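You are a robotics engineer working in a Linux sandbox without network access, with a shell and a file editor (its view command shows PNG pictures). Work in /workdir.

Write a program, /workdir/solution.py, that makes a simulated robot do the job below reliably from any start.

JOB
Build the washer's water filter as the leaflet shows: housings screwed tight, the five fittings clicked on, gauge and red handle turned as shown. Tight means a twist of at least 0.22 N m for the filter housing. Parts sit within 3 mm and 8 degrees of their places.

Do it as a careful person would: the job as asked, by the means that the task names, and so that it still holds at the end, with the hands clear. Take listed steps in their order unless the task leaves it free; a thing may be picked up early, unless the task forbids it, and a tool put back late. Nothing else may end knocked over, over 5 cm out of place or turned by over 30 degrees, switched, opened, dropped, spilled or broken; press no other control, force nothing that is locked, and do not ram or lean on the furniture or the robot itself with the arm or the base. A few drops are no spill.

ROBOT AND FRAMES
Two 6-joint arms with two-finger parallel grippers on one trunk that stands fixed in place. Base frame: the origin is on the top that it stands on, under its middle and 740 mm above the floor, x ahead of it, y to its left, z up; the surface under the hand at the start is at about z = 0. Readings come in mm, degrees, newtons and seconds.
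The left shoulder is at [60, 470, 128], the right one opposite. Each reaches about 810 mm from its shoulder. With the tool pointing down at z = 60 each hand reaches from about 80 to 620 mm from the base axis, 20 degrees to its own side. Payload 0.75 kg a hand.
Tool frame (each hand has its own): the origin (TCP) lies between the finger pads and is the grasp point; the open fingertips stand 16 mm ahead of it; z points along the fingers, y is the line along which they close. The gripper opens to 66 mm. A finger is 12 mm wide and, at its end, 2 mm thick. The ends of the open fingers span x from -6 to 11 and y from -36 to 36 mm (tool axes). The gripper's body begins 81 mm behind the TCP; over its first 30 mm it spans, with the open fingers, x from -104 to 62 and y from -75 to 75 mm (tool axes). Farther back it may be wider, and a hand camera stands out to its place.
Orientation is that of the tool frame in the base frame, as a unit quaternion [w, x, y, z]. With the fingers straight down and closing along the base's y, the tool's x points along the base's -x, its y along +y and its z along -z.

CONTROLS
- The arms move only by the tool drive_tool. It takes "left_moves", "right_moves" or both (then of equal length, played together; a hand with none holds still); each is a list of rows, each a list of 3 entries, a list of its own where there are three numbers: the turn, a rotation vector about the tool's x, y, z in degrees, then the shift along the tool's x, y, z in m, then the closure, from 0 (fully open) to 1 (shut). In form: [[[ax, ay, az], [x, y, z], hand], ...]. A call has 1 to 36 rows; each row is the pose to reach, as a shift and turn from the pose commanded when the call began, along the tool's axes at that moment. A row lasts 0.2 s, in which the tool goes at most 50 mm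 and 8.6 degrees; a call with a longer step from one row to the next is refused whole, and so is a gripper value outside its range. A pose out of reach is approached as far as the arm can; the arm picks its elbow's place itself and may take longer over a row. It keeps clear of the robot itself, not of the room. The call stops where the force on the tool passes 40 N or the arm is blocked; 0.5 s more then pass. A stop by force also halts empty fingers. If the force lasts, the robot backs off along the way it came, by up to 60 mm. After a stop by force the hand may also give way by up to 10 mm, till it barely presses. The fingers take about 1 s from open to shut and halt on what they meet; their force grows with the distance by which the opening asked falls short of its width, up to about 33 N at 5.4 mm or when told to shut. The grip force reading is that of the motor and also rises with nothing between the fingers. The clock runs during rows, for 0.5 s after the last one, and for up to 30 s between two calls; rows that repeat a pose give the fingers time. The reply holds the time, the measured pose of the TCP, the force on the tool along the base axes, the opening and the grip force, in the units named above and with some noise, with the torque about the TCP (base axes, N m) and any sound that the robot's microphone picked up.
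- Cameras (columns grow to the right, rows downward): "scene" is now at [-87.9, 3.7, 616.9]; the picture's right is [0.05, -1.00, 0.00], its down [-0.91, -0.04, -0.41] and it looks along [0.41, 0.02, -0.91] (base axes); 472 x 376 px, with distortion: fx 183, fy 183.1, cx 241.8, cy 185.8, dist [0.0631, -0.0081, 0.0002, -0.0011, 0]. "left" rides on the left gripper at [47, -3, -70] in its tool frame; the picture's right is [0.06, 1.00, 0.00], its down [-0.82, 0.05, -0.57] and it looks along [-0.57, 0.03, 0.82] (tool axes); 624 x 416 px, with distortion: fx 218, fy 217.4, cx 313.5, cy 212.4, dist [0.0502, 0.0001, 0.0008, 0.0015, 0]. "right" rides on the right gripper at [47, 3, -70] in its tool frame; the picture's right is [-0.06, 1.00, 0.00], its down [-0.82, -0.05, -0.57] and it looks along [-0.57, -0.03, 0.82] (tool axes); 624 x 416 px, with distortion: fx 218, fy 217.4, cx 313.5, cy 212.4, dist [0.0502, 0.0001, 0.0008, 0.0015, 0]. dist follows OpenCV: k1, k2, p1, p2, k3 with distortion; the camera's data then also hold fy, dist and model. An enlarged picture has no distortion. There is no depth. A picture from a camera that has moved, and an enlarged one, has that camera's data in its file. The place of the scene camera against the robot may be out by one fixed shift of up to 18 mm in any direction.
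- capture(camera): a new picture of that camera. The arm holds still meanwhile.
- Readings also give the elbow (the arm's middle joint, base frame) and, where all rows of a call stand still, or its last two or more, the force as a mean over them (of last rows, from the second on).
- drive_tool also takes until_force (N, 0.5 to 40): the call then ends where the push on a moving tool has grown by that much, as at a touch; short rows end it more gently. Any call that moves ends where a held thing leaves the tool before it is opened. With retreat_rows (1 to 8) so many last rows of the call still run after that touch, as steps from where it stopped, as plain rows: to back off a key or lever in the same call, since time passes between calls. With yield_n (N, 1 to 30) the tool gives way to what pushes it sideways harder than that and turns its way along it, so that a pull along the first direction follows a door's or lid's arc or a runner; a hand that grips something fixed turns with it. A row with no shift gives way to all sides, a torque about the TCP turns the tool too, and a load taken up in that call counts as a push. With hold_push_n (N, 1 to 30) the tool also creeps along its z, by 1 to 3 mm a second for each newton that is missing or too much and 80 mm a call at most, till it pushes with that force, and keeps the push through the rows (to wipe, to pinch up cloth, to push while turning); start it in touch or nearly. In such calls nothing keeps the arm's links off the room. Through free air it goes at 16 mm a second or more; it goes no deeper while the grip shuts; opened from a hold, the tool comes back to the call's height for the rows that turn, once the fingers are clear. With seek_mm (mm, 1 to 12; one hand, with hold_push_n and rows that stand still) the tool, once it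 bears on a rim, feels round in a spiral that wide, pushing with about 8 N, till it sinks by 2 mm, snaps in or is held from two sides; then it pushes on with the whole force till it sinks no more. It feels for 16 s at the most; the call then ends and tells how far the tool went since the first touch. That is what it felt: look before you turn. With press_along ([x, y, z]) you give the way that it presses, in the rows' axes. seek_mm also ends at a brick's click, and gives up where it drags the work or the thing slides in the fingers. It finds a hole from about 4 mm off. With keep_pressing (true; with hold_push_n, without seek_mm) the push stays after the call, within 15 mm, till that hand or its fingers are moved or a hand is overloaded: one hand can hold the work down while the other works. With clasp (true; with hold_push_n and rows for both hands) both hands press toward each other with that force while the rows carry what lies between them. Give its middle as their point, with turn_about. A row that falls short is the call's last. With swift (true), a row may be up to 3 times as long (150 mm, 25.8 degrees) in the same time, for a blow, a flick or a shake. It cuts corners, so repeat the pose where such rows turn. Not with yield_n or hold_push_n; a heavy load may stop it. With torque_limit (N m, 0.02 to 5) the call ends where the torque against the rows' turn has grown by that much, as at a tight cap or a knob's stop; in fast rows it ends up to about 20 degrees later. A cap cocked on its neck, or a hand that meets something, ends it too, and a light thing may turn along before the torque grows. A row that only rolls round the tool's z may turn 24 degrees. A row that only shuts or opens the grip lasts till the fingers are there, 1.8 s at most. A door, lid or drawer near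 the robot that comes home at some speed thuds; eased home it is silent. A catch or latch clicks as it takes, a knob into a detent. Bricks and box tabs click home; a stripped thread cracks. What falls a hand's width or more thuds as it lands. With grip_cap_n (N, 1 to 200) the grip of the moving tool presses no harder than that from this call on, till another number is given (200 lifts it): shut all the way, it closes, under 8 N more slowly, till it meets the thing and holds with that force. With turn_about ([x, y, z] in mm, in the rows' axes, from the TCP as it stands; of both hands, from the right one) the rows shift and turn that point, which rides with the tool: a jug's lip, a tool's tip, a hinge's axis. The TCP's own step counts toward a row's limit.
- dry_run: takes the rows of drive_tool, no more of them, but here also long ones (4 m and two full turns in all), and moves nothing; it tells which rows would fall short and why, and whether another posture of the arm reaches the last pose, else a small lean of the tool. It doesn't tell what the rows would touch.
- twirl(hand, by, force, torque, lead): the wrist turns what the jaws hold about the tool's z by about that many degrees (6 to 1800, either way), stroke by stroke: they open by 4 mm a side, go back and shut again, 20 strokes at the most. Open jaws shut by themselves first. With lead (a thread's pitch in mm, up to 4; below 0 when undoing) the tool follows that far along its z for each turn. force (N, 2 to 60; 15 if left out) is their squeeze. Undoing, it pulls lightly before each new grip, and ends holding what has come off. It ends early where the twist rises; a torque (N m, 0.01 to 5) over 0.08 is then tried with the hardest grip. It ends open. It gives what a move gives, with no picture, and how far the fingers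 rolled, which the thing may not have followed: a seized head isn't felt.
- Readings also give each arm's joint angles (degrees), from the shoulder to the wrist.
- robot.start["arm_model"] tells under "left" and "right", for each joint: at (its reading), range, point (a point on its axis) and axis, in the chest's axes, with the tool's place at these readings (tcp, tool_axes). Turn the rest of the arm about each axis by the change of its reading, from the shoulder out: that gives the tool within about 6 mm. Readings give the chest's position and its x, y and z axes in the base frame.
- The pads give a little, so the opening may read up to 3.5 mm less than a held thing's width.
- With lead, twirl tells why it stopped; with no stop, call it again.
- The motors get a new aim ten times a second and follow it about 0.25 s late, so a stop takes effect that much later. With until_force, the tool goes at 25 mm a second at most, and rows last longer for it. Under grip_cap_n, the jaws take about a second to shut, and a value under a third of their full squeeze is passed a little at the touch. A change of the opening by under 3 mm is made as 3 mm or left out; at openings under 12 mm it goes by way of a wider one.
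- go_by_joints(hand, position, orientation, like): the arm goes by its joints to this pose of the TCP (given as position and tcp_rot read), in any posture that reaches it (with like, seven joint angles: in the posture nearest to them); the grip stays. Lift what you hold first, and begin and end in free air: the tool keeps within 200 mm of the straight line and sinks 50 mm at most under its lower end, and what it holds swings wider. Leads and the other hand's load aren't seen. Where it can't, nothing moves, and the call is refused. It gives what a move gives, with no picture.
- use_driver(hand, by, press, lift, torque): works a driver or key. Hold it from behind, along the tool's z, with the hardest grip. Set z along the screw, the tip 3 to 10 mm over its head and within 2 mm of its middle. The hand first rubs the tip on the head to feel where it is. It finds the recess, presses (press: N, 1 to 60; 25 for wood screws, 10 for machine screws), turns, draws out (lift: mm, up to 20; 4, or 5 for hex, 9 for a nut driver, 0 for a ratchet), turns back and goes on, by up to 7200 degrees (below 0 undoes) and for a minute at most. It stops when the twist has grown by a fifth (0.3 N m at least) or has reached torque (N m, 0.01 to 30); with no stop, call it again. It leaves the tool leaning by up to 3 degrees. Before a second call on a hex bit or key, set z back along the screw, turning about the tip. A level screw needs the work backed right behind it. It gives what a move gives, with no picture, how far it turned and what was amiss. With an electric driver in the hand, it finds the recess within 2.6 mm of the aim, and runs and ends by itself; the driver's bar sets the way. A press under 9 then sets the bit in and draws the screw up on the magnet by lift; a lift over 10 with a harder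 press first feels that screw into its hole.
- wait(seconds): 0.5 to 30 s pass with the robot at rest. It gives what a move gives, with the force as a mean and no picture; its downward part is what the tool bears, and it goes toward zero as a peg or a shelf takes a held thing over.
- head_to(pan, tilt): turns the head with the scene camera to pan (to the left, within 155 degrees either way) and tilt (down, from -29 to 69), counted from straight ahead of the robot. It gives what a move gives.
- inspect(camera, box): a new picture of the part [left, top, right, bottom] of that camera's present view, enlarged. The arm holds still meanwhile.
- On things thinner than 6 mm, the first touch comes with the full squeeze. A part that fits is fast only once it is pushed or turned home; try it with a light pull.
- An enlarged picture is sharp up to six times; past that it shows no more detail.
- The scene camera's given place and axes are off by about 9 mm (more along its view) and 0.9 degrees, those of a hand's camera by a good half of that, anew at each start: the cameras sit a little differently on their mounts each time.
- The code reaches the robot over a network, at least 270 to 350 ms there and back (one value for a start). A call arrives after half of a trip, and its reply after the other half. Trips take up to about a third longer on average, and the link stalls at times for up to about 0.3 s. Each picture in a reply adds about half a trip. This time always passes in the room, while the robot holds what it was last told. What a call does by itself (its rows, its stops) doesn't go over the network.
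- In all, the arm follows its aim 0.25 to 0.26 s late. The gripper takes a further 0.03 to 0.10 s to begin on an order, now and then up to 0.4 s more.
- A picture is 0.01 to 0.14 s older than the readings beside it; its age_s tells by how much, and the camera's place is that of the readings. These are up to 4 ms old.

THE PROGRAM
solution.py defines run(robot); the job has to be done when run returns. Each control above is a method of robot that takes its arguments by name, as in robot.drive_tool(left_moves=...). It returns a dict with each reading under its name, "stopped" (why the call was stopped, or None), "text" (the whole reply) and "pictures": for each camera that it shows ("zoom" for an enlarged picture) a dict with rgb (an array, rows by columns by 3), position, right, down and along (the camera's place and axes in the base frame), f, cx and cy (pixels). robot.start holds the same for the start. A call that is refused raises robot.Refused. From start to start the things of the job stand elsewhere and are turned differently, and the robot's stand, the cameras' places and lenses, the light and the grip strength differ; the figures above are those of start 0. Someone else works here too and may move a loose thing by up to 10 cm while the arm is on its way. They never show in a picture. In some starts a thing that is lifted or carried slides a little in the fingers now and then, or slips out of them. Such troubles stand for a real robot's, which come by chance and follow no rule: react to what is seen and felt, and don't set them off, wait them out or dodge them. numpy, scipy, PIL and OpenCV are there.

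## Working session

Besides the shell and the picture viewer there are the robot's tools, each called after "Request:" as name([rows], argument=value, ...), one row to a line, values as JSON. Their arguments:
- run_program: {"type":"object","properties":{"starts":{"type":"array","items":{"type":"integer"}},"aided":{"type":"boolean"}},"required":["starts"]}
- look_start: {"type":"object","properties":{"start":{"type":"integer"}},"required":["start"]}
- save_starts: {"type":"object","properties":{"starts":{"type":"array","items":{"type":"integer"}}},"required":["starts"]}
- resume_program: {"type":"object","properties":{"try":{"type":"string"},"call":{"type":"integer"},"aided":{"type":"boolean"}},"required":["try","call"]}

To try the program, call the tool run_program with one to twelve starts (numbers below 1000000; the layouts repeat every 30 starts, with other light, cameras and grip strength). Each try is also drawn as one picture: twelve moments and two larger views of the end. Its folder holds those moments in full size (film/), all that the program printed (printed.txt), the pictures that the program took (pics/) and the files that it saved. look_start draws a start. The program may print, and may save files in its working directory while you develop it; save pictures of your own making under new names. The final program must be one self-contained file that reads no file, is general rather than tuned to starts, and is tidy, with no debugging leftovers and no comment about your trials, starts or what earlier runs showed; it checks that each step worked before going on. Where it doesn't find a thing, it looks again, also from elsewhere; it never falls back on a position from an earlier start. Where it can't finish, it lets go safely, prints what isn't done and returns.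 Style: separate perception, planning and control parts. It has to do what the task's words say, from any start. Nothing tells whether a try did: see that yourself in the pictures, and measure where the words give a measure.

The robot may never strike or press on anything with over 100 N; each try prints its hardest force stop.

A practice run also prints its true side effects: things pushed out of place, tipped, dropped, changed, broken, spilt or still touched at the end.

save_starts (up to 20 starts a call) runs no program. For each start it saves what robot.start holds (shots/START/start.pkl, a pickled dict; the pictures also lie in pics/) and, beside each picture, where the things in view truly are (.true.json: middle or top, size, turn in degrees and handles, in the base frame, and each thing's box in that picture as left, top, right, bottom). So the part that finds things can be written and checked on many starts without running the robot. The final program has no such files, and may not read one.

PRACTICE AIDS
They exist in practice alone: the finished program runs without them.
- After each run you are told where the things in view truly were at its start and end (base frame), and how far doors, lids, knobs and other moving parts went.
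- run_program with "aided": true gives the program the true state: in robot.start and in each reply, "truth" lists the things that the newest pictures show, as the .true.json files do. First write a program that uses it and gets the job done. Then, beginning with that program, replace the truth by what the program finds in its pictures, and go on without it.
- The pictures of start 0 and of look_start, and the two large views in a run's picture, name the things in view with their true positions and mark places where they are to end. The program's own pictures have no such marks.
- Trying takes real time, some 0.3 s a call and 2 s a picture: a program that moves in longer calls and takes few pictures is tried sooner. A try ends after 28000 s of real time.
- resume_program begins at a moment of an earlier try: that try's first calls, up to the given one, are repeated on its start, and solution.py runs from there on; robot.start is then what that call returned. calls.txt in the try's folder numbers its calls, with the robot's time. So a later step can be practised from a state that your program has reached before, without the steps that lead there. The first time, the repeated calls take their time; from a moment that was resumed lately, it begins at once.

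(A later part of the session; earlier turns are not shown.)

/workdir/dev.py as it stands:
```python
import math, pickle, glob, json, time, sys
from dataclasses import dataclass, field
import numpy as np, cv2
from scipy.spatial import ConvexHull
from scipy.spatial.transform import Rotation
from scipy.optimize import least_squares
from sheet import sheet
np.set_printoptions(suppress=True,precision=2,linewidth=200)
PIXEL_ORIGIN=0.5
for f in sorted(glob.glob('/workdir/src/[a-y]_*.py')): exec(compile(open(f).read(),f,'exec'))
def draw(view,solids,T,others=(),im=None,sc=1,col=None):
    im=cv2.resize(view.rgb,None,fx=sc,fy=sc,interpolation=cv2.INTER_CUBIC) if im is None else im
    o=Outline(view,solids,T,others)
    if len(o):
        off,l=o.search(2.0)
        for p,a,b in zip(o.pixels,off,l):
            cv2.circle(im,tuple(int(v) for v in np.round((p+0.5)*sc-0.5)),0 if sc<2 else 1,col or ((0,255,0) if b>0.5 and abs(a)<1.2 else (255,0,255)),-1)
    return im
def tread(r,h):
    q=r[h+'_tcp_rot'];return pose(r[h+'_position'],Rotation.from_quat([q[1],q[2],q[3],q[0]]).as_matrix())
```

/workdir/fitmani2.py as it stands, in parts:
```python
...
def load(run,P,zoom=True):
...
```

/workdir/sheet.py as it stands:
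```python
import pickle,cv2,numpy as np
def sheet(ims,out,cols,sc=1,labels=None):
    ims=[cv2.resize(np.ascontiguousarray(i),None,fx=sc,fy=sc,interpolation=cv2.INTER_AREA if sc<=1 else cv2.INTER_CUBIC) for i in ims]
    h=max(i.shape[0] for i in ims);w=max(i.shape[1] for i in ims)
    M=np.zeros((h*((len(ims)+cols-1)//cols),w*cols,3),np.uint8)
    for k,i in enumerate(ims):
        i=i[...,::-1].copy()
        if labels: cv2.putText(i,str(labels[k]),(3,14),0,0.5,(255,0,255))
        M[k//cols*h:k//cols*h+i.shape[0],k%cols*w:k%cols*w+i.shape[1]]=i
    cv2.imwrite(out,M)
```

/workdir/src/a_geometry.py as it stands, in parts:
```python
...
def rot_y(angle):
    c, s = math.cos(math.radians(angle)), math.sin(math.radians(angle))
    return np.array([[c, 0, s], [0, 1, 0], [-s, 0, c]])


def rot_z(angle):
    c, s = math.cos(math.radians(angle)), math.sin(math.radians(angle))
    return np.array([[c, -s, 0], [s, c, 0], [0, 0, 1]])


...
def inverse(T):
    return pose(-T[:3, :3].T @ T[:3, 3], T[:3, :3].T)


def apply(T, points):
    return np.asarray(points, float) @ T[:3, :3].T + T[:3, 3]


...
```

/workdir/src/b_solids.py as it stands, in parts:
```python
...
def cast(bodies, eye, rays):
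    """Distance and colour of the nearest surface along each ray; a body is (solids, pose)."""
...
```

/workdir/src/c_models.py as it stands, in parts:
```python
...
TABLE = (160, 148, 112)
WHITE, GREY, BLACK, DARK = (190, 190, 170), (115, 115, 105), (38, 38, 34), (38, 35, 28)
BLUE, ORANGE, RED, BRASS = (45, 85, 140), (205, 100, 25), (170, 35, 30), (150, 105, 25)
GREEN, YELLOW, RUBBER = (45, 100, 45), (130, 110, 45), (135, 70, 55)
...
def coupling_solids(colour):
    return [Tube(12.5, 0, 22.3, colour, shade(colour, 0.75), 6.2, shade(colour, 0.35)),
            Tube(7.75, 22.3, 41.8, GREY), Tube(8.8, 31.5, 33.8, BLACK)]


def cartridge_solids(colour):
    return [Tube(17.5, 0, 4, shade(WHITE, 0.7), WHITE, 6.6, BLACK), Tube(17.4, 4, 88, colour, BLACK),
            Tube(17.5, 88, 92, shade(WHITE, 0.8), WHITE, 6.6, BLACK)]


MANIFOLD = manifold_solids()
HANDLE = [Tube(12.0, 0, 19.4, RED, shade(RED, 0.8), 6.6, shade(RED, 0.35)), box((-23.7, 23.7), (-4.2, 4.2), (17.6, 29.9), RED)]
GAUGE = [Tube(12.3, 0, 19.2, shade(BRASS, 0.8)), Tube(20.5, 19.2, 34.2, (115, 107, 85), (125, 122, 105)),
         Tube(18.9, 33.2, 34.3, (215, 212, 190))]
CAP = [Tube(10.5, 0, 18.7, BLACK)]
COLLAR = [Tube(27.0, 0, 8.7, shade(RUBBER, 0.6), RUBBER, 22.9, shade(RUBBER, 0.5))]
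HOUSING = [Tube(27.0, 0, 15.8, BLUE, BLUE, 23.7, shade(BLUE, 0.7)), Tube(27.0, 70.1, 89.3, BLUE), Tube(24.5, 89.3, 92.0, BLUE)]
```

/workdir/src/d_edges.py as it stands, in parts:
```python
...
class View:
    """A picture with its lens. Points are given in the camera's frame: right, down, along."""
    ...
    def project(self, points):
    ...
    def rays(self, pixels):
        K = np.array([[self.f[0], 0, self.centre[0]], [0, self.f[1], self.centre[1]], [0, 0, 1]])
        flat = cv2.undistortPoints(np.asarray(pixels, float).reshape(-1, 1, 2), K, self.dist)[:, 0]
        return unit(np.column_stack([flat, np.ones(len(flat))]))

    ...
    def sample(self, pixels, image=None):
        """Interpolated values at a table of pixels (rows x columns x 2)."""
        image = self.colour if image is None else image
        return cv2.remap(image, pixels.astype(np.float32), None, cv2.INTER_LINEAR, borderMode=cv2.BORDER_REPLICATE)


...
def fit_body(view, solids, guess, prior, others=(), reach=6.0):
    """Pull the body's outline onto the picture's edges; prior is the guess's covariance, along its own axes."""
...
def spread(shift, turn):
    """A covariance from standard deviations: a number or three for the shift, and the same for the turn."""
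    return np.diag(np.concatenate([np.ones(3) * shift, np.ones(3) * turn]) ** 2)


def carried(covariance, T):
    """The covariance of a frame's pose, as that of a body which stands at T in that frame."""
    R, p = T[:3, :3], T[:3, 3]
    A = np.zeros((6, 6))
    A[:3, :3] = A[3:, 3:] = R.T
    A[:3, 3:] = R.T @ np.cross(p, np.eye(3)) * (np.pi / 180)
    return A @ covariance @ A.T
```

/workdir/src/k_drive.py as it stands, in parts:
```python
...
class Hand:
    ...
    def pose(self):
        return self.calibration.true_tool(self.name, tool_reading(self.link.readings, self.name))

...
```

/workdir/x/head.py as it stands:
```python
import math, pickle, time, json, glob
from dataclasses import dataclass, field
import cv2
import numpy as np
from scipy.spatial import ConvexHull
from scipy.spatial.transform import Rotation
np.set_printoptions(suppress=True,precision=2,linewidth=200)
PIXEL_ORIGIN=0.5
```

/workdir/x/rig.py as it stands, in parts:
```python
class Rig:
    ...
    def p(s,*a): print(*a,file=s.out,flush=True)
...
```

View /workdir/v/a.png

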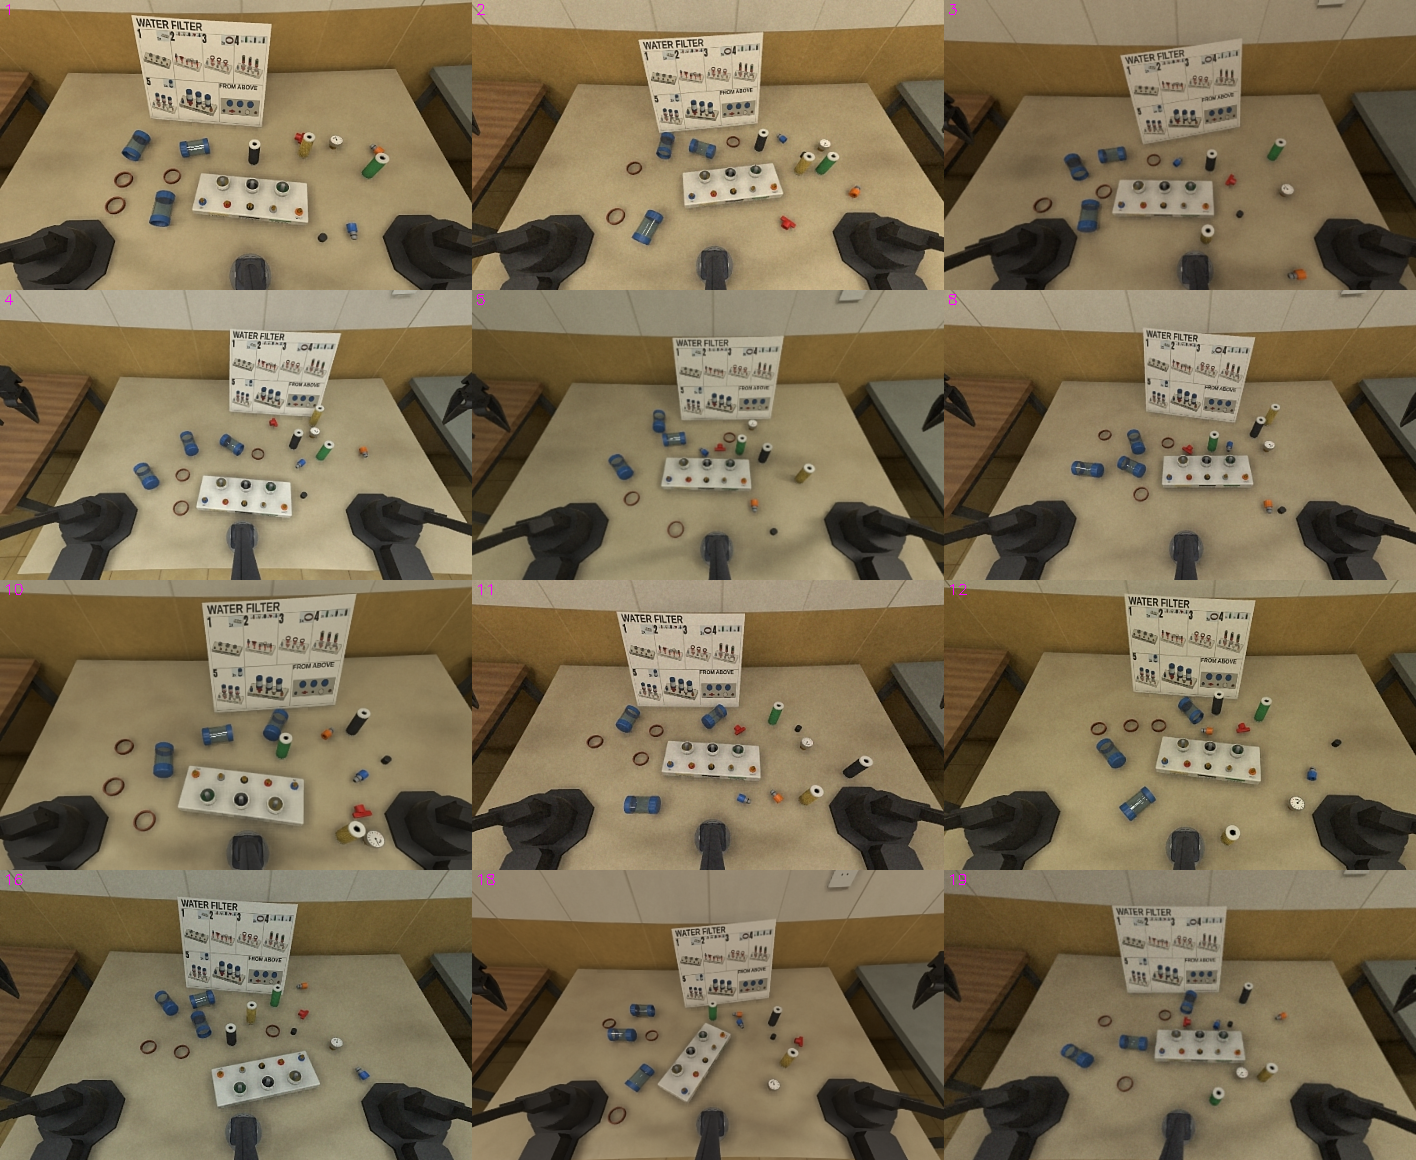

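View /workdir/v/b.png

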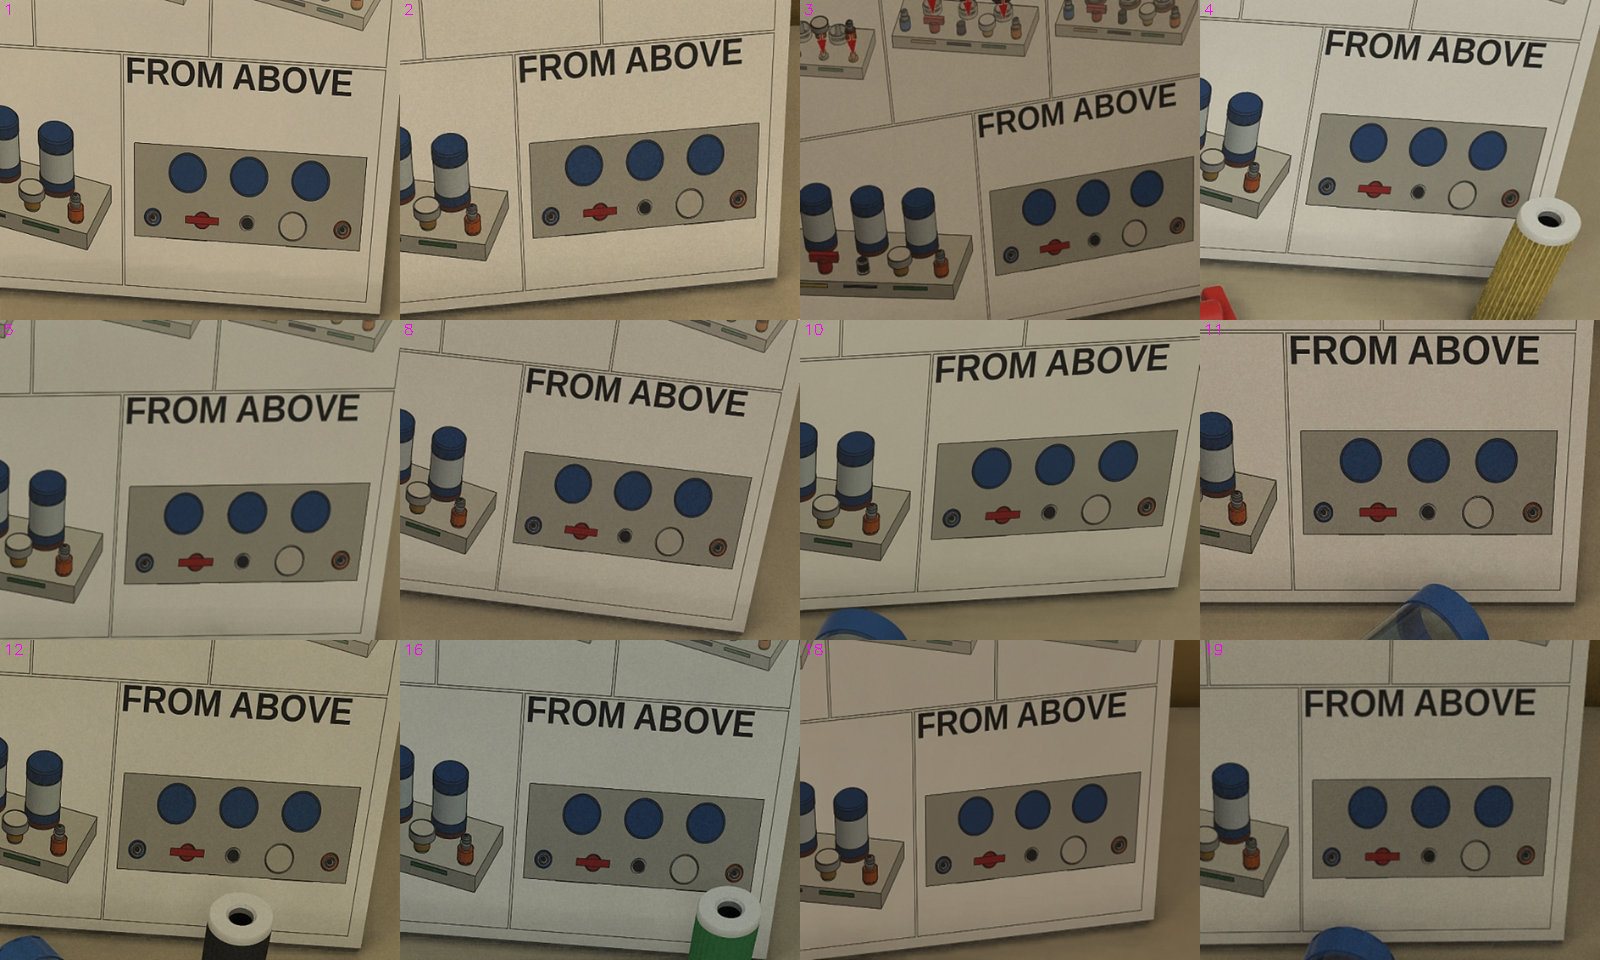

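```bash
cd /workdir
cat >> dev.py <<'EOF'
SOL={'filter manifold':MANIFOLD,'sealing collar':COLLAR,'filter housing':HOUSING,'valve handle':HANDLE,'bleed cap':CAP,'pressure gauge':GAUGE,'inlet coupling':coupling_solids(BLUE),'outlet coupling':coupling_solids(ORANGE),
 'sediment cartridge':cartridge_solids(YELLOW),'carbon cartridge':cartridge_solids(BLACK),'resin cartridge':cartridge_solids(GREEN)}
def truth_pose(t):
    c=np.array(t['centre'],float);n=t['name']
    if t['tilt']<45: return pose([c[0],c[1],t['foot_top_z'][0]],rot_z(t['yaw']))
    if n=='valve handle': R=rot_z(t['yaw'])@np.array([[1,0,0],[0,0,-1],[0,1,0]]);return pose(c-15*R[:,2],R)
    R=rot_z(t['yaw']+(180 if n=='filter housing' else 0))@rot_y(90);c[2]=27 if n=='filter housing' else 12.5
    return pose(c-t['size'][2]/2*R[:,2],R)
S16=[1,2,3,4,5,8,10,11,12,16,18,19]
def load16(n): return pickle.load(open(f'/workdir/runs/016_start{n}/data.pkl','rb'))
EOF
cat > t1.py <<'EOF'
from dev import *
import collections
acc=collections.defaultdict(list);ims=[];cams={}
for n in S16:
    pics,truth,_=load16(n);v0=View(pics[0])
    P=np.array([(x,y,0) for x in range(50,500,10) for y in range(-350,350,10)],float)
    px=v0.project(apply(inverse(v0.stated),P));tab=np.median(v0.sample(px[None],v0.rgb.astype(np.float32))[0],0);gain=np.array(TABLE)/tab
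    V=[View(dict(p,rgb=np.clip(p['rgb']*gain,0,255).astype(np.uint8))) for p in pics[1:9]]
    cen=np.array([(x,y) for x in(110,420) for y in(-420,-140,140,420)]);sc=[]
    for t in truth:
        if t['name'] not in SOL: continue
        v=V[np.argmin(np.linalg.norm(cen-t['centre'][:2],axis=1))];T=truth_pose(t);s=SOL[t['name']];G=inverse(v.stated)@T
        f=fit_body(v,s,G,carried(spread((15,15,3),(1,1,2)),pose(R=T[:3,:3])),reach=30);sc.append(round(f.score,2))
        if f.score<0.5: continue
        pix=np.stack(np.meshgrid(np.arange(0,472,2),np.arange(0,376,2)),-1).reshape(-1,2);c=v.project(f.pose[:3,3]);pix=pix[np.linalg.norm(pix-c,axis=1)<(200 if 'mani' in t['name'] else 90)]
        d,col=cast([(s,f.pose)],np.zeros(3),v.rays(pix))
        for u in np.unique(col[np.isfinite(d)],axis=0):
            m=np.isfinite(d)&(col==u).all(1)
            if m.sum()>4: acc[t['name'],tuple(u.astype(int).tolist())].append(np.median(v.rgb[pix[m,1],pix[m,0]],0))
    print(n,tab,sc)
    if n in(3,10,18): ims+=[V[i].rgb for i in(1,5,6)]
for k in sorted(acc):
    a=np.array(acc[k]);l=np.log(a+10);print(k,len(a),np.median(a,0).astype(int),np.std(np.c_[l[:,0]-l[:,1],l[:,2]-l[:,1],l.mean(1)],0))
sheet(ims,'v/a.png',3,1)
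EOF
python3 t1.py
```

```text
1 [160.6  142.03 103.83] [0.95, 0.99, 0.73, 0.98, 0.92, 0.97, 0.92, 0.67, 0.7, 0.64, 0.89, 0.63, 0.64, 1.0, 0.84]
2 [166.02 146.   108.57] [0.91, 0.96, 0.77, 0.98, 0.89, 0.98, 0.9, 0.41, 0.56, 0.59, 0.76, 0.95, 0.88, 0.5, 0.74]
3 [128.48 110.05  80.31] [0.95, 0.98, 0.94, 0.99, 0.88, 0.99, 0.87, 0.52, 0.64, 0.5, 0.59, 0.77, 0.8, 1.0, 0.75]
4 [164.83 153.16 121.19] [0.97, 0.99, 0.8, 0.98, 0.89, 0.97, 0.88, 0.61, 0.63, 0.68, 0.7, 0.66, 0.78, 1.0, 0.75]
5 [142.87 131.    98.5 ] [0.93, 0.97, 0.88, 0.97, 0.87, 0.96, 0.9, 0.6, 0.61, 0.52, 0.65, 0.77, 0.6, 1.0, 0.6]
8 [144.83 129.35  99.6 ] [0.95, 0.97, 0.75, 0.97, 0.91, 1.0, 0.9, 0.6, 0.61, 0.63, 0.77, 0.81, 0.74, 1.0, 0.73]
10 [139.34 125.48  94.  ] [0.95, 0.97, 0.83, 0.97, 0.92, 0.97, 0.88, 0.49, 0.66, 0.58, 0.83, 0.91, 0.94, 1.0, 0.63]
11 [149.18 131.48 100.28] [0.94, 0.97, 0.9, 0.97, 0.91, 0.98, 0.89, 0.6, 0.54, 0.49, 0.89, 0.86, 0.77, 1.0, 0.72]
12 [147.59 132.66  95.57] [0.95, 0.98, 0.91, 0.99, 0.89, 0.97, 0.91, 0.64, 0.64, 0.75, 0.88, 0.81, 0.78, 1.0, 0.73]
16 [130.64 123.7   98.12] [0.96, 0.98, 0.88, 0.98, 0.9, 0.99, 0.87, 0.7, 0.69, 0.7, 0.91, 0.75, 0.88, 1.0, 0.72]
18 [131.32 114.16  85.82] [0.96, 0.98, 0.88, 0.96, 0.9, 0.94, 0.86, 0.56, 0.58, 0.72, 0.68, 0.78, 0.81, 1.0, 0.68]
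19 [131.31 118.69  90.72] [0.91, 0.97, 0.89, 0.96, 0.87, 0.98, 0.97, 0.62, 0.6, 0.51, 0.79, 0.65, 0.73, 1.0, 0.41]
('bleed cap', (38, 38, 34)) 12 [50 48 38] [0.04 0.12 0.25]
('carbon cartridge', (38, 38, 34)) 12 [32 32 28] [0.01 0.02 0.05]
('carbon cartridge', (133, 133, 118)) 12 [91 87 72] [0.02 0.03 0.07]
('carbon cartridge', (152, 152, 136)) 12 [159 157 137] [0.01 0.01 0.06]
('carbon cartridge', (190, 190, 170)) 12 [181 179 158] [0.01 0.01 0.07]
('filter housing', (31, 59, 98)) 33 [47 54 66] [0.12 0.1  0.09]
('filter housing', (45, 85, 140)) 33 [42 62 88] [0.06 0.06 0.08]
('filter manifold', (28, 55, 28)) 10 [29 53 31] [0.03 0.04 0.14]
('filter manifold', (30, 30, 27)) 24 [29 28 24] [0.04 0.07 0.35]
('filter manifold', (36, 68, 112)) 6 [46 62 83] [0.17 0.14 0.35]
('filter manifold', (38, 38, 34)) 12 [37 35 29] [0.02 0.04 0.09]
('filter manifold', (45, 85, 140)) 6 [ 40  65 107] [0.04 0.03 0.05]
('filter manifold', (75, 72, 58)) 12 [68 67 55] [0.04 0.02 0.09]
('filter manifold', (95, 85, 40)) 12 [81 72 36] [0.01 0.05 0.12]
('filter manifold', (97, 97, 87)) 12 [65 65 56] [0.02 0.03 0.09]
('filter manifold', (100, 100, 94)) 12 [81 82 74] [0.01 0.02 0.1 ]
('filter manifold', (125, 125, 118)) 12 [112 112 102] [0.01 0.02 0.07]
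('filter manifold', (130, 130, 122)) 11 [114 117 110] [0.01 0.01 0.07]
('filter manifold', (135, 94, 22)) 12 [110  75  26] [0.03 0.09 0.08]
('filter manifold', (136, 28, 24)) 12 [98 34 25] [0.29 0.09 0.4 ]
('filter manifold', (140, 135, 112)) 10 [122 116  92] [0.01 0.03 0.08]
('filter manifold', (150, 105, 25)) 12 [107  78  18] [0.01 0.04 0.06]
('filter manifold', (164, 80, 32)) 9 [118  69  30] [0.06 0.12 0.1 ]
('filter manifold', (170, 35, 30)) 12 [124  36  26] [0.05 0.02 0.09]
('filter manifold', (176, 176, 158)) 12 [144 143 127] [0.   0.01 0.09]
('filter manifold', (190, 190, 170)) 12 [181 182 162] [0.01 0.01 0.06]
('filter manifold', (205, 100, 40)) 9 [158  82  29] [0.02 0.08 0.09]
('inlet coupling', (15, 29, 49)) 5 [ 9 27 54] [0.08 0.06 0.15]
('inlet coupling', (33, 63, 105)) 10 [37 51 71] [0.06 0.07 0.19]
('inlet coupling', (38, 38, 34)) 12 [43 43 38] [0.04 0.08 0.31]
('inlet coupling', (45, 85, 140)) 12 [ 41  74 126] [0.01 0.02 0.14]
('inlet coupling', (115, 115, 105)) 12 [101 102  95] [0.01 0.02 0.15]
('outlet coupling', (38, 38, 34)) 12 [34 32 23] [0.12 0.09 0.51]
('outlet coupling', (71, 35, 8)) 2 [79 33  1] [0.02 0.1  0.04]
('outlet coupling', (115, 115, 105)) 12 [107 106  98] [0.02 0.02 0.12]
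('outlet coupling', (153, 75, 18)) 10 [124  68  28] [0.17 0.25 0.35]
('outlet coupling', (205, 100, 25)) 12 [178  93  30] [0.01 0.04 0.11]
('pressure gauge', (115, 107, 85)) 11 [100  93  69] [0.01 0.01 0.09]
('pressure gauge', (120, 84, 20)) 10 [70 49  8] [0.03 0.21 0.09]
('pressure gauge', (125, 122, 105)) 11 [110 104  84] [0.01 0.06 0.17]
('pressure gauge', (215, 212, 190)) 11 [202 199 178] [0.01 0.01 0.09]
('resin cartridge', (38, 38, 34)) 12 [11 10  8] [0.06 0.07 0.29]
('resin cartridge', (45, 100, 45)) 12 [42 84 43] [0.02 0.01 0.05]
('resin cartridge', (133, 133, 118)) 12 [89 91 73] [0.03 0.03 0.11]
('resin cartridge', (152, 152, 136)) 12 [157 158 135] [0.01 0.01 0.04]
('resin cartridge', (190, 190, 170)) 12 [180 179 158] [0.01 0.01 0.03]
('sealing collar', (67, 35, 27)) 36 [49 24 13] [0.05 0.05 0.09]
('sealing collar', (81, 42, 33)) 36 [57 29 15] [0.04 0.04 0.09]
('sealing collar', (135, 70, 55)) 36 [97 57 39] [0.02 0.02 0.06]
('sediment cartridge', (38, 38, 34)) 12 [10  9  7] [0.07 0.09 0.43]
('sediment cartridge', (130, 110, 45)) 12 [113  96  43] [0.01 0.03 0.07]
('sediment cartridge', (133, 133, 118)) 12 [99 92 69] [0.01 0.04 0.09]
('sediment cartridge', (152, 152, 136)) 12 [162 159 133] [0.01 0.05 0.1 ]
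('sediment cartridge', (190, 190, 170)) 12 [214 213 191] [0.01 0.01 0.1 ]
('valve handle', (59, 12, 10)) 3 [71 18 12] [0.12 0.1  0.13]
('valve handle', (136, 28, 24)) 9 [114  37  26] [0.35 0.05 0.19]
('valve handle', (170, 35, 30)) 12 [136  36  26] [0.03 0.02 0.11]
```

```bash
cd /workdir && ls && wc -l src/* x/* dev.py && cat mk.sh
```

```text
__pycache__
armdata.pkl
armdata.py
armlook.py
ba.py
caltest.py
dev.py
fitfinger.py
fitmani.py
fitmani2.py
fitmani3.py
fitparts.py
mk.sh
mont.py
pics
runs
sheet.py
shots
solution.py
src
st.py
start0
stiff.py
t1.py
v
x
   82 src/a_geometry.py
  101 src/b_solids.py
   58 src/c_models.py
  167 src/d_edges.py
  157 src/e_kinematics.py
  110 src/k_drive.py
  102 x/base.py
   55 x/common.py
   29 x/e1.py
   11 x/e10.py
   14 x/e11.py
   45 x/e2.py
   40 x/e3.py
   13 x/e4.py
   46 x/e5.py
   12 x/e6.py
   21 x/e7.py
   22 x/e8.py
   19 x/e9.py
    8 x/head.py
   81 x/rig.py
   30 dev.py
 1223 total
#!/bin/bash
cd /workdir; cat x/head.py src/[a-y]_*.py x/rig.py x/common.py x/$1.py > solution.py; python3 -m py_compile solution.py
```

```bash
cd /workdir && cat src/a_geometry.py src/b_solids.py src/c_models.py
```

```text
# ======================================================================================
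# Geometry (millimetres and degrees throughout; a pose is a 4 x 4 matrix)
# ======================================================================================

UP = np.array([0.0, 0.0, 1.0])
TOOL_DOWN = np.diag([-1.0, 1.0, -1.0])


def unit(v):
    v = np.asarray(v, float)
    return v / np.maximum(np.linalg.norm(v, axis=-1, keepdims=True), 1e-12)


def wrap(angle, period=360.0):
    return (angle + period / 2) % period - period / 2


def rotation(vector):
    return cv2.Rodrigues(np.radians(np.asarray(vector, float)))[0]


def rotation_vector(R):
    return Rotation.from_matrix(R).as_rotvec(degrees=True)


def rot_y(angle):
    c, s = math.cos(math.radians(angle)), math.sin(math.radians(angle))
    return np.array([[c, 0, s], [0, 1, 0], [-s, 0, c]])


def rot_z(angle):
    c, s = math.cos(math.radians(angle)), math.sin(math.radians(angle))
    return np.array([[c, -s, 0], [s, c, 0], [0, 0, 1]])


def pose(position=(0, 0, 0), R=None):
    T = np.eye(4)
    T[:3, 3] = position
    if R is not None:
        T[:3, :3] = R
    return T


def inverse(T):
    return pose(-T[:3, :3].T @ T[:3, 3], T[:3, :3].T)


def apply(T, points):
    return np.asarray(points, float) @ T[:3, :3].T + T[:3, 3]


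def shifted(T, offset):
    return pose(T[:3, 3] + offset, T[:3, :3])


def nudged(T, step):
    """The pose moved by [shift, rotation vector], both along its own axes."""
    return T @ pose(step[:3], rotation(step[3:]))


def difference(T, reference):
    """The step that nudges the reference pose onto T."""
    D = inverse(reference) @ T
    return np.concatenate([D[:3, 3], rotation_vector(D[:3, :3])])


def heading(v):
    return math.degrees(math.atan2(v[1], v[0]))


def angle_between(a, b):
    return math.degrees(math.acos(float(np.clip(np.dot(unit(a), unit(b)), -1, 1))))


def turn_onto(a, b):
    """The shortest rotation that takes direction a onto direction b."""
    return rotation(unit(np.cross(a, b)) * angle_between(a, b))


def tool_axes(yaw, tilt=0.0):
    """Fingers down, the camera looking along yaw; a positive tilt swings the fingertips that way."""
    return rot_z(yaw) @ rot_y(-tilt) @ TOOL_DOWN
# ======================================================================================
# Solids: the pieces from which the models of the parts and of the fingers are made
# ======================================================================================


class Tube:
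    """A cylinder along z, hollow if it has a bore. Colours: its side, its ends and its bore."""

    def __init__(self, radius, z0, z1, side, end=None, bore=0.0, inner=None, at=(0.0, 0.0), weight=1.0):
        self.radius, self.bore, self.z0, self.z1, self.weight = radius, bore, z0, z1, weight
        self.at = np.array([at[0], at[1], 0.0])
        self.colours = np.array([side, end or side, inner or side], float)

    def hit(self, eye, rays):
        """Distance along each unit ray to the surface (inf for a miss), and the colour there."""
        o = eye - self.at
        a = np.maximum(rays[:, 0] ** 2 + rays[:, 1] ** 2, 1e-12)
        b = rays[:, 0] * o[0] + rays[:, 1] * o[1]
        c = o[0] ** 2 + o[1] ** 2
        t = np.full((3, len(rays)), np.inf)
        for row, radius, sign in ((0, self.radius, -1), (2, self.bore, 1)):
            if radius:
                root = b * b - a * (c - radius ** 2)
                s = (-b + sign * np.sqrt(np.maximum(root, 0))) / a
                z = o[2] + s * rays[:, 2]
                t[row] = np.where((root > 0) & (s > 0) & (z >= self.z0) & (z <= self.z1), s, np.inf)
        if not self.z0 <= o[2] <= self.z1:
            s = (np.clip(o[2], self.z0, self.z1) - o[2]) / (rays[:, 2] + 1e-12)
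            r2 = a * s * s + 2 * b * s + c
            t[1] = np.where((s > 0) & (r2 <= self.radius ** 2) & (r2 >= self.bore ** 2), s, np.inf)
        return t.min(0), self.colours[t.argmin(0)]

    def outline(self, eye, spacing):
        """Points and tangents on the rims and on the two lines where the side turns away from the eye."""
        points, tangents = [], []
        for radius in filter(None, (self.radius, self.bore)):
            a = np.linspace(0, 2 * np.pi, max(12, round(2 * np.pi * radius / spacing)), endpoint=False)
            for z in (self.z0, self.z1):
                points.append(np.stack([radius * np.cos(a), radius * np.sin(a), 0 * a + z], 1))
                tangents.append(np.stack([-np.sin(a), np.cos(a), 0 * a], 1))
        o = eye - self.at
        spread = math.acos(min(1.0, self.radius / max(math.hypot(o[0], o[1]), 1e-9)))
        z = np.linspace(self.z0, self.z1, max(1, round((self.z1 - self.z0) / spacing)) + 2)[1:-1]
        for a in math.atan2(o[1], o[0]) + np.array([-spread, spread]):
            r = self.radius + 1e-3
            points.append(np.stack([0 * z + r * math.cos(a), 0 * z + r * math.sin(a), z], 1))
            tangents.append(np.tile(UP, (len(z), 1)))
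        return np.concatenate(points) + self.at, np.concatenate(tangents)

    def distance(self, points):
        p = points - self.at
        radial = np.hypot(p[..., 0], p[..., 1]) - self.radius
        axial = np.abs(p[..., 2] - (self.z0 + self.z1) / 2) - (self.z1 - self.z0) / 2
        return np.hypot(np.maximum(radial, 0), np.maximum(axial, 0)) + np.minimum(np.maximum(radial, axial), 0)


class Prism:
    """A convex solid between two outlines that have equally many corners."""

    def __init__(self, first, second, side, end=None, weight=1.0):
        first, second = np.asarray(first, float), np.asarray(second, float)
        self.weight = weight
        self.edges = [(a, b) for ring in (first, second) for a, b in zip(ring, np.roll(ring, 1, 0))]
        self.edges += list(zip(first, second))
        self.planes = np.unique(ConvexHull(np.concatenate([first, second])).equations.round(9), axis=0)
        self.colours = np.where(np.abs(self.planes[:, 2:3]) > 0.9, end or side, side).astype(float)

    def hit(self, eye, rays):
        rate = rays @ self.planes[:, :3].T
        t = -(self.planes[:, :3] @ eye + self.planes[:, 3]) / np.where(rate == 0, 1e-12, rate)
        entries = np.where(rate < 0, t, -np.inf)
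        enter, leave = entries.max(1), np.where(rate >= 0, t, np.inf).min(1)
        return np.where((enter < leave) & (enter > 0), enter, np.inf), self.colours[entries.argmax(1)]

    def outline(self, eye, spacing):
        points, tangents = [], []
        for a, b in self.edges:
            share = np.linspace(0, 1, max(1, round(np.linalg.norm(b - a) / spacing)) + 2)[1:-1]
            points.append(a + share[:, None] * (b - a))
            tangents.append(np.tile(unit(b - a), (len(share), 1)))
        return np.concatenate(points), np.concatenate(tangents)

    def distance(self, points):
        return (points @ self.planes[:, :3].T + self.planes[:, 3]).max(-1)


def box(xs, ys, zs, side=(0, 0, 0), end=None, weight=1.0):
    corners = [(xs[0], ys[0]), (xs[1], ys[0]), (xs[1], ys[1]), (xs[0], ys[1])]
    return Prism(*[[(x, y, z) for x, y in corners] for z in zs], side, end, weight)


def cast(bodies, eye, rays):
    """Distance and colour of the nearest surface along each ray; a body is (solids, pose)."""
    depth, colour = np.full(len(rays), np.inf), np.tile(np.array(TABLE, float), (len(rays), 1))
    for solids, T in bodies:
        local_eye, local_rays = apply(inverse(T), eye), rays @ T[:3, :3]
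        for solid in solids:
            t, c = solid.hit(local_eye, local_rays)
            nearer = t < depth
            depth[nearer], colour[nearer] = t[nearer], c[nearer]
    return depth, colour
# ======================================================================================
# Models of the things (z runs from a part's mouth to its top) and of the gripper
# ======================================================================================

TABLE = (160, 148, 112)
WHITE, GREY, BLACK, DARK = (190, 190, 170), (115, 115, 105), (38, 38, 34), (38, 35, 28)
BLUE, ORANGE, RED, BRASS = (45, 85, 140), (205, 100, 25), (170, 35, 30), (150, 105, 25)
GREEN, YELLOW, RUBBER = (45, 100, 45), (130, 110, 45), (135, 70, 55)

PLATE_TOP, DISC_TOP, PEG_TOP, CUP_TOP, PIN_TOP = 36.0, 40.0, 53.0, 57.0, 68.0
PEGS = [(x, -36.0) for x in (-138.0, -66.0, 0.0, 66.0, 138.0)]
CUPS = [(x, 28.0) for x in (-88.0, 0.0, 88.0)]


def shade(colour, share):
    return tuple(share * c for c in colour)


def manifold_solids():
    solids = [box((-164.6, 164.6), (-63.7, 63.7), (-1.0, PLATE_TOP - 3), (140, 135, 112), WHITE, weight=0.3)]
    for at, floor in zip(CUPS, ((95, 85, 40), (30, 30, 27), (28, 55, 28))):
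        solids += [Tube(22.0, PLATE_TOP - 3, CUP_TOP, shade(WHITE, 0.93), WHITE, 18.4, (75, 72, 58), at),
                   Tube(18.4, PLATE_TOP, PLATE_TOP + 1, floor, at=at, weight=0),
                   Tube(6.1, PLATE_TOP, PIN_TOP - 0.8, (97, 97, 87), (130, 130, 122), at=at)]
    for at, disc in zip(PEGS, (BLUE, RED, BLACK, (125, 125, 118), (205, 100, 40))):
        solids += [Tube(10.95, PLATE_TOP, DISC_TOP, shade(disc, 0.8), disc, at=at),
                   Tube(5.9, DISC_TOP, PEG_TOP - 1, shade(BRASS, 0.9), BRASS, at=at)]
    return solids


def finger_solids(opening):
    solids = []
    for side in (1, -1):
        ends = []
        for (x0, x1), (inner, outer), z in (((-1.4, 8.65), (0.0, 1.6), 16.0), ((-25.2, 22.2), (6.5, 31.8), -52.0)):
            y0, y1 = side * (opening / 2 + inner), side * (opening / 2 + outer)
            ends.append([(x0, y0, z), (x1, y0, z), (x1, y1, z), (x0, y1, z)])
        solids.append(Prism(*ends, DARK))
    return solids


def coupling_solids(colour):
    return [Tube(12.5, 0, 22.3, colour, shade(colour, 0.75), 6.2, shade(colour, 0.35)),
            Tube(7.75, 22.3, 41.8, GREY), Tube(8.8, 31.5, 33.8, BLACK)]


def cartridge_solids(colour):
    return [Tube(17.5, 0, 4, shade(WHITE, 0.7), WHITE, 6.6, BLACK), Tube(17.4, 4, 88, colour, BLACK),
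            Tube(17.5, 88, 92, shade(WHITE, 0.8), WHITE, 6.6, BLACK)]


MANIFOLD = manifold_solids()
HANDLE = [Tube(12.0, 0, 19.4, RED, shade(RED, 0.8), 6.6, shade(RED, 0.35)), box((-23.7, 23.7), (-4.2, 4.2), (17.6, 29.9), RED)]
GAUGE = [Tube(12.3, 0, 19.2, shade(BRASS, 0.8)), Tube(20.5, 19.2, 34.2, (115, 107, 85), (125, 122, 105)),
         Tube(18.9, 33.2, 34.3, (215, 212, 190))]
CAP = [Tube(10.5, 0, 18.7, BLACK)]
COLLAR = [Tube(27.0, 0, 8.7, shade(RUBBER, 0.6), RUBBER, 22.9, shade(RUBBER, 0.5))]
HOUSING = [Tube(27.0, 0, 15.8, BLUE, BLUE, 23.7, shade(BLUE, 0.7)), Tube(27.0, 70.1, 89.3, BLUE), Tube(24.5, 89.3, 92.0, BLUE)]
```

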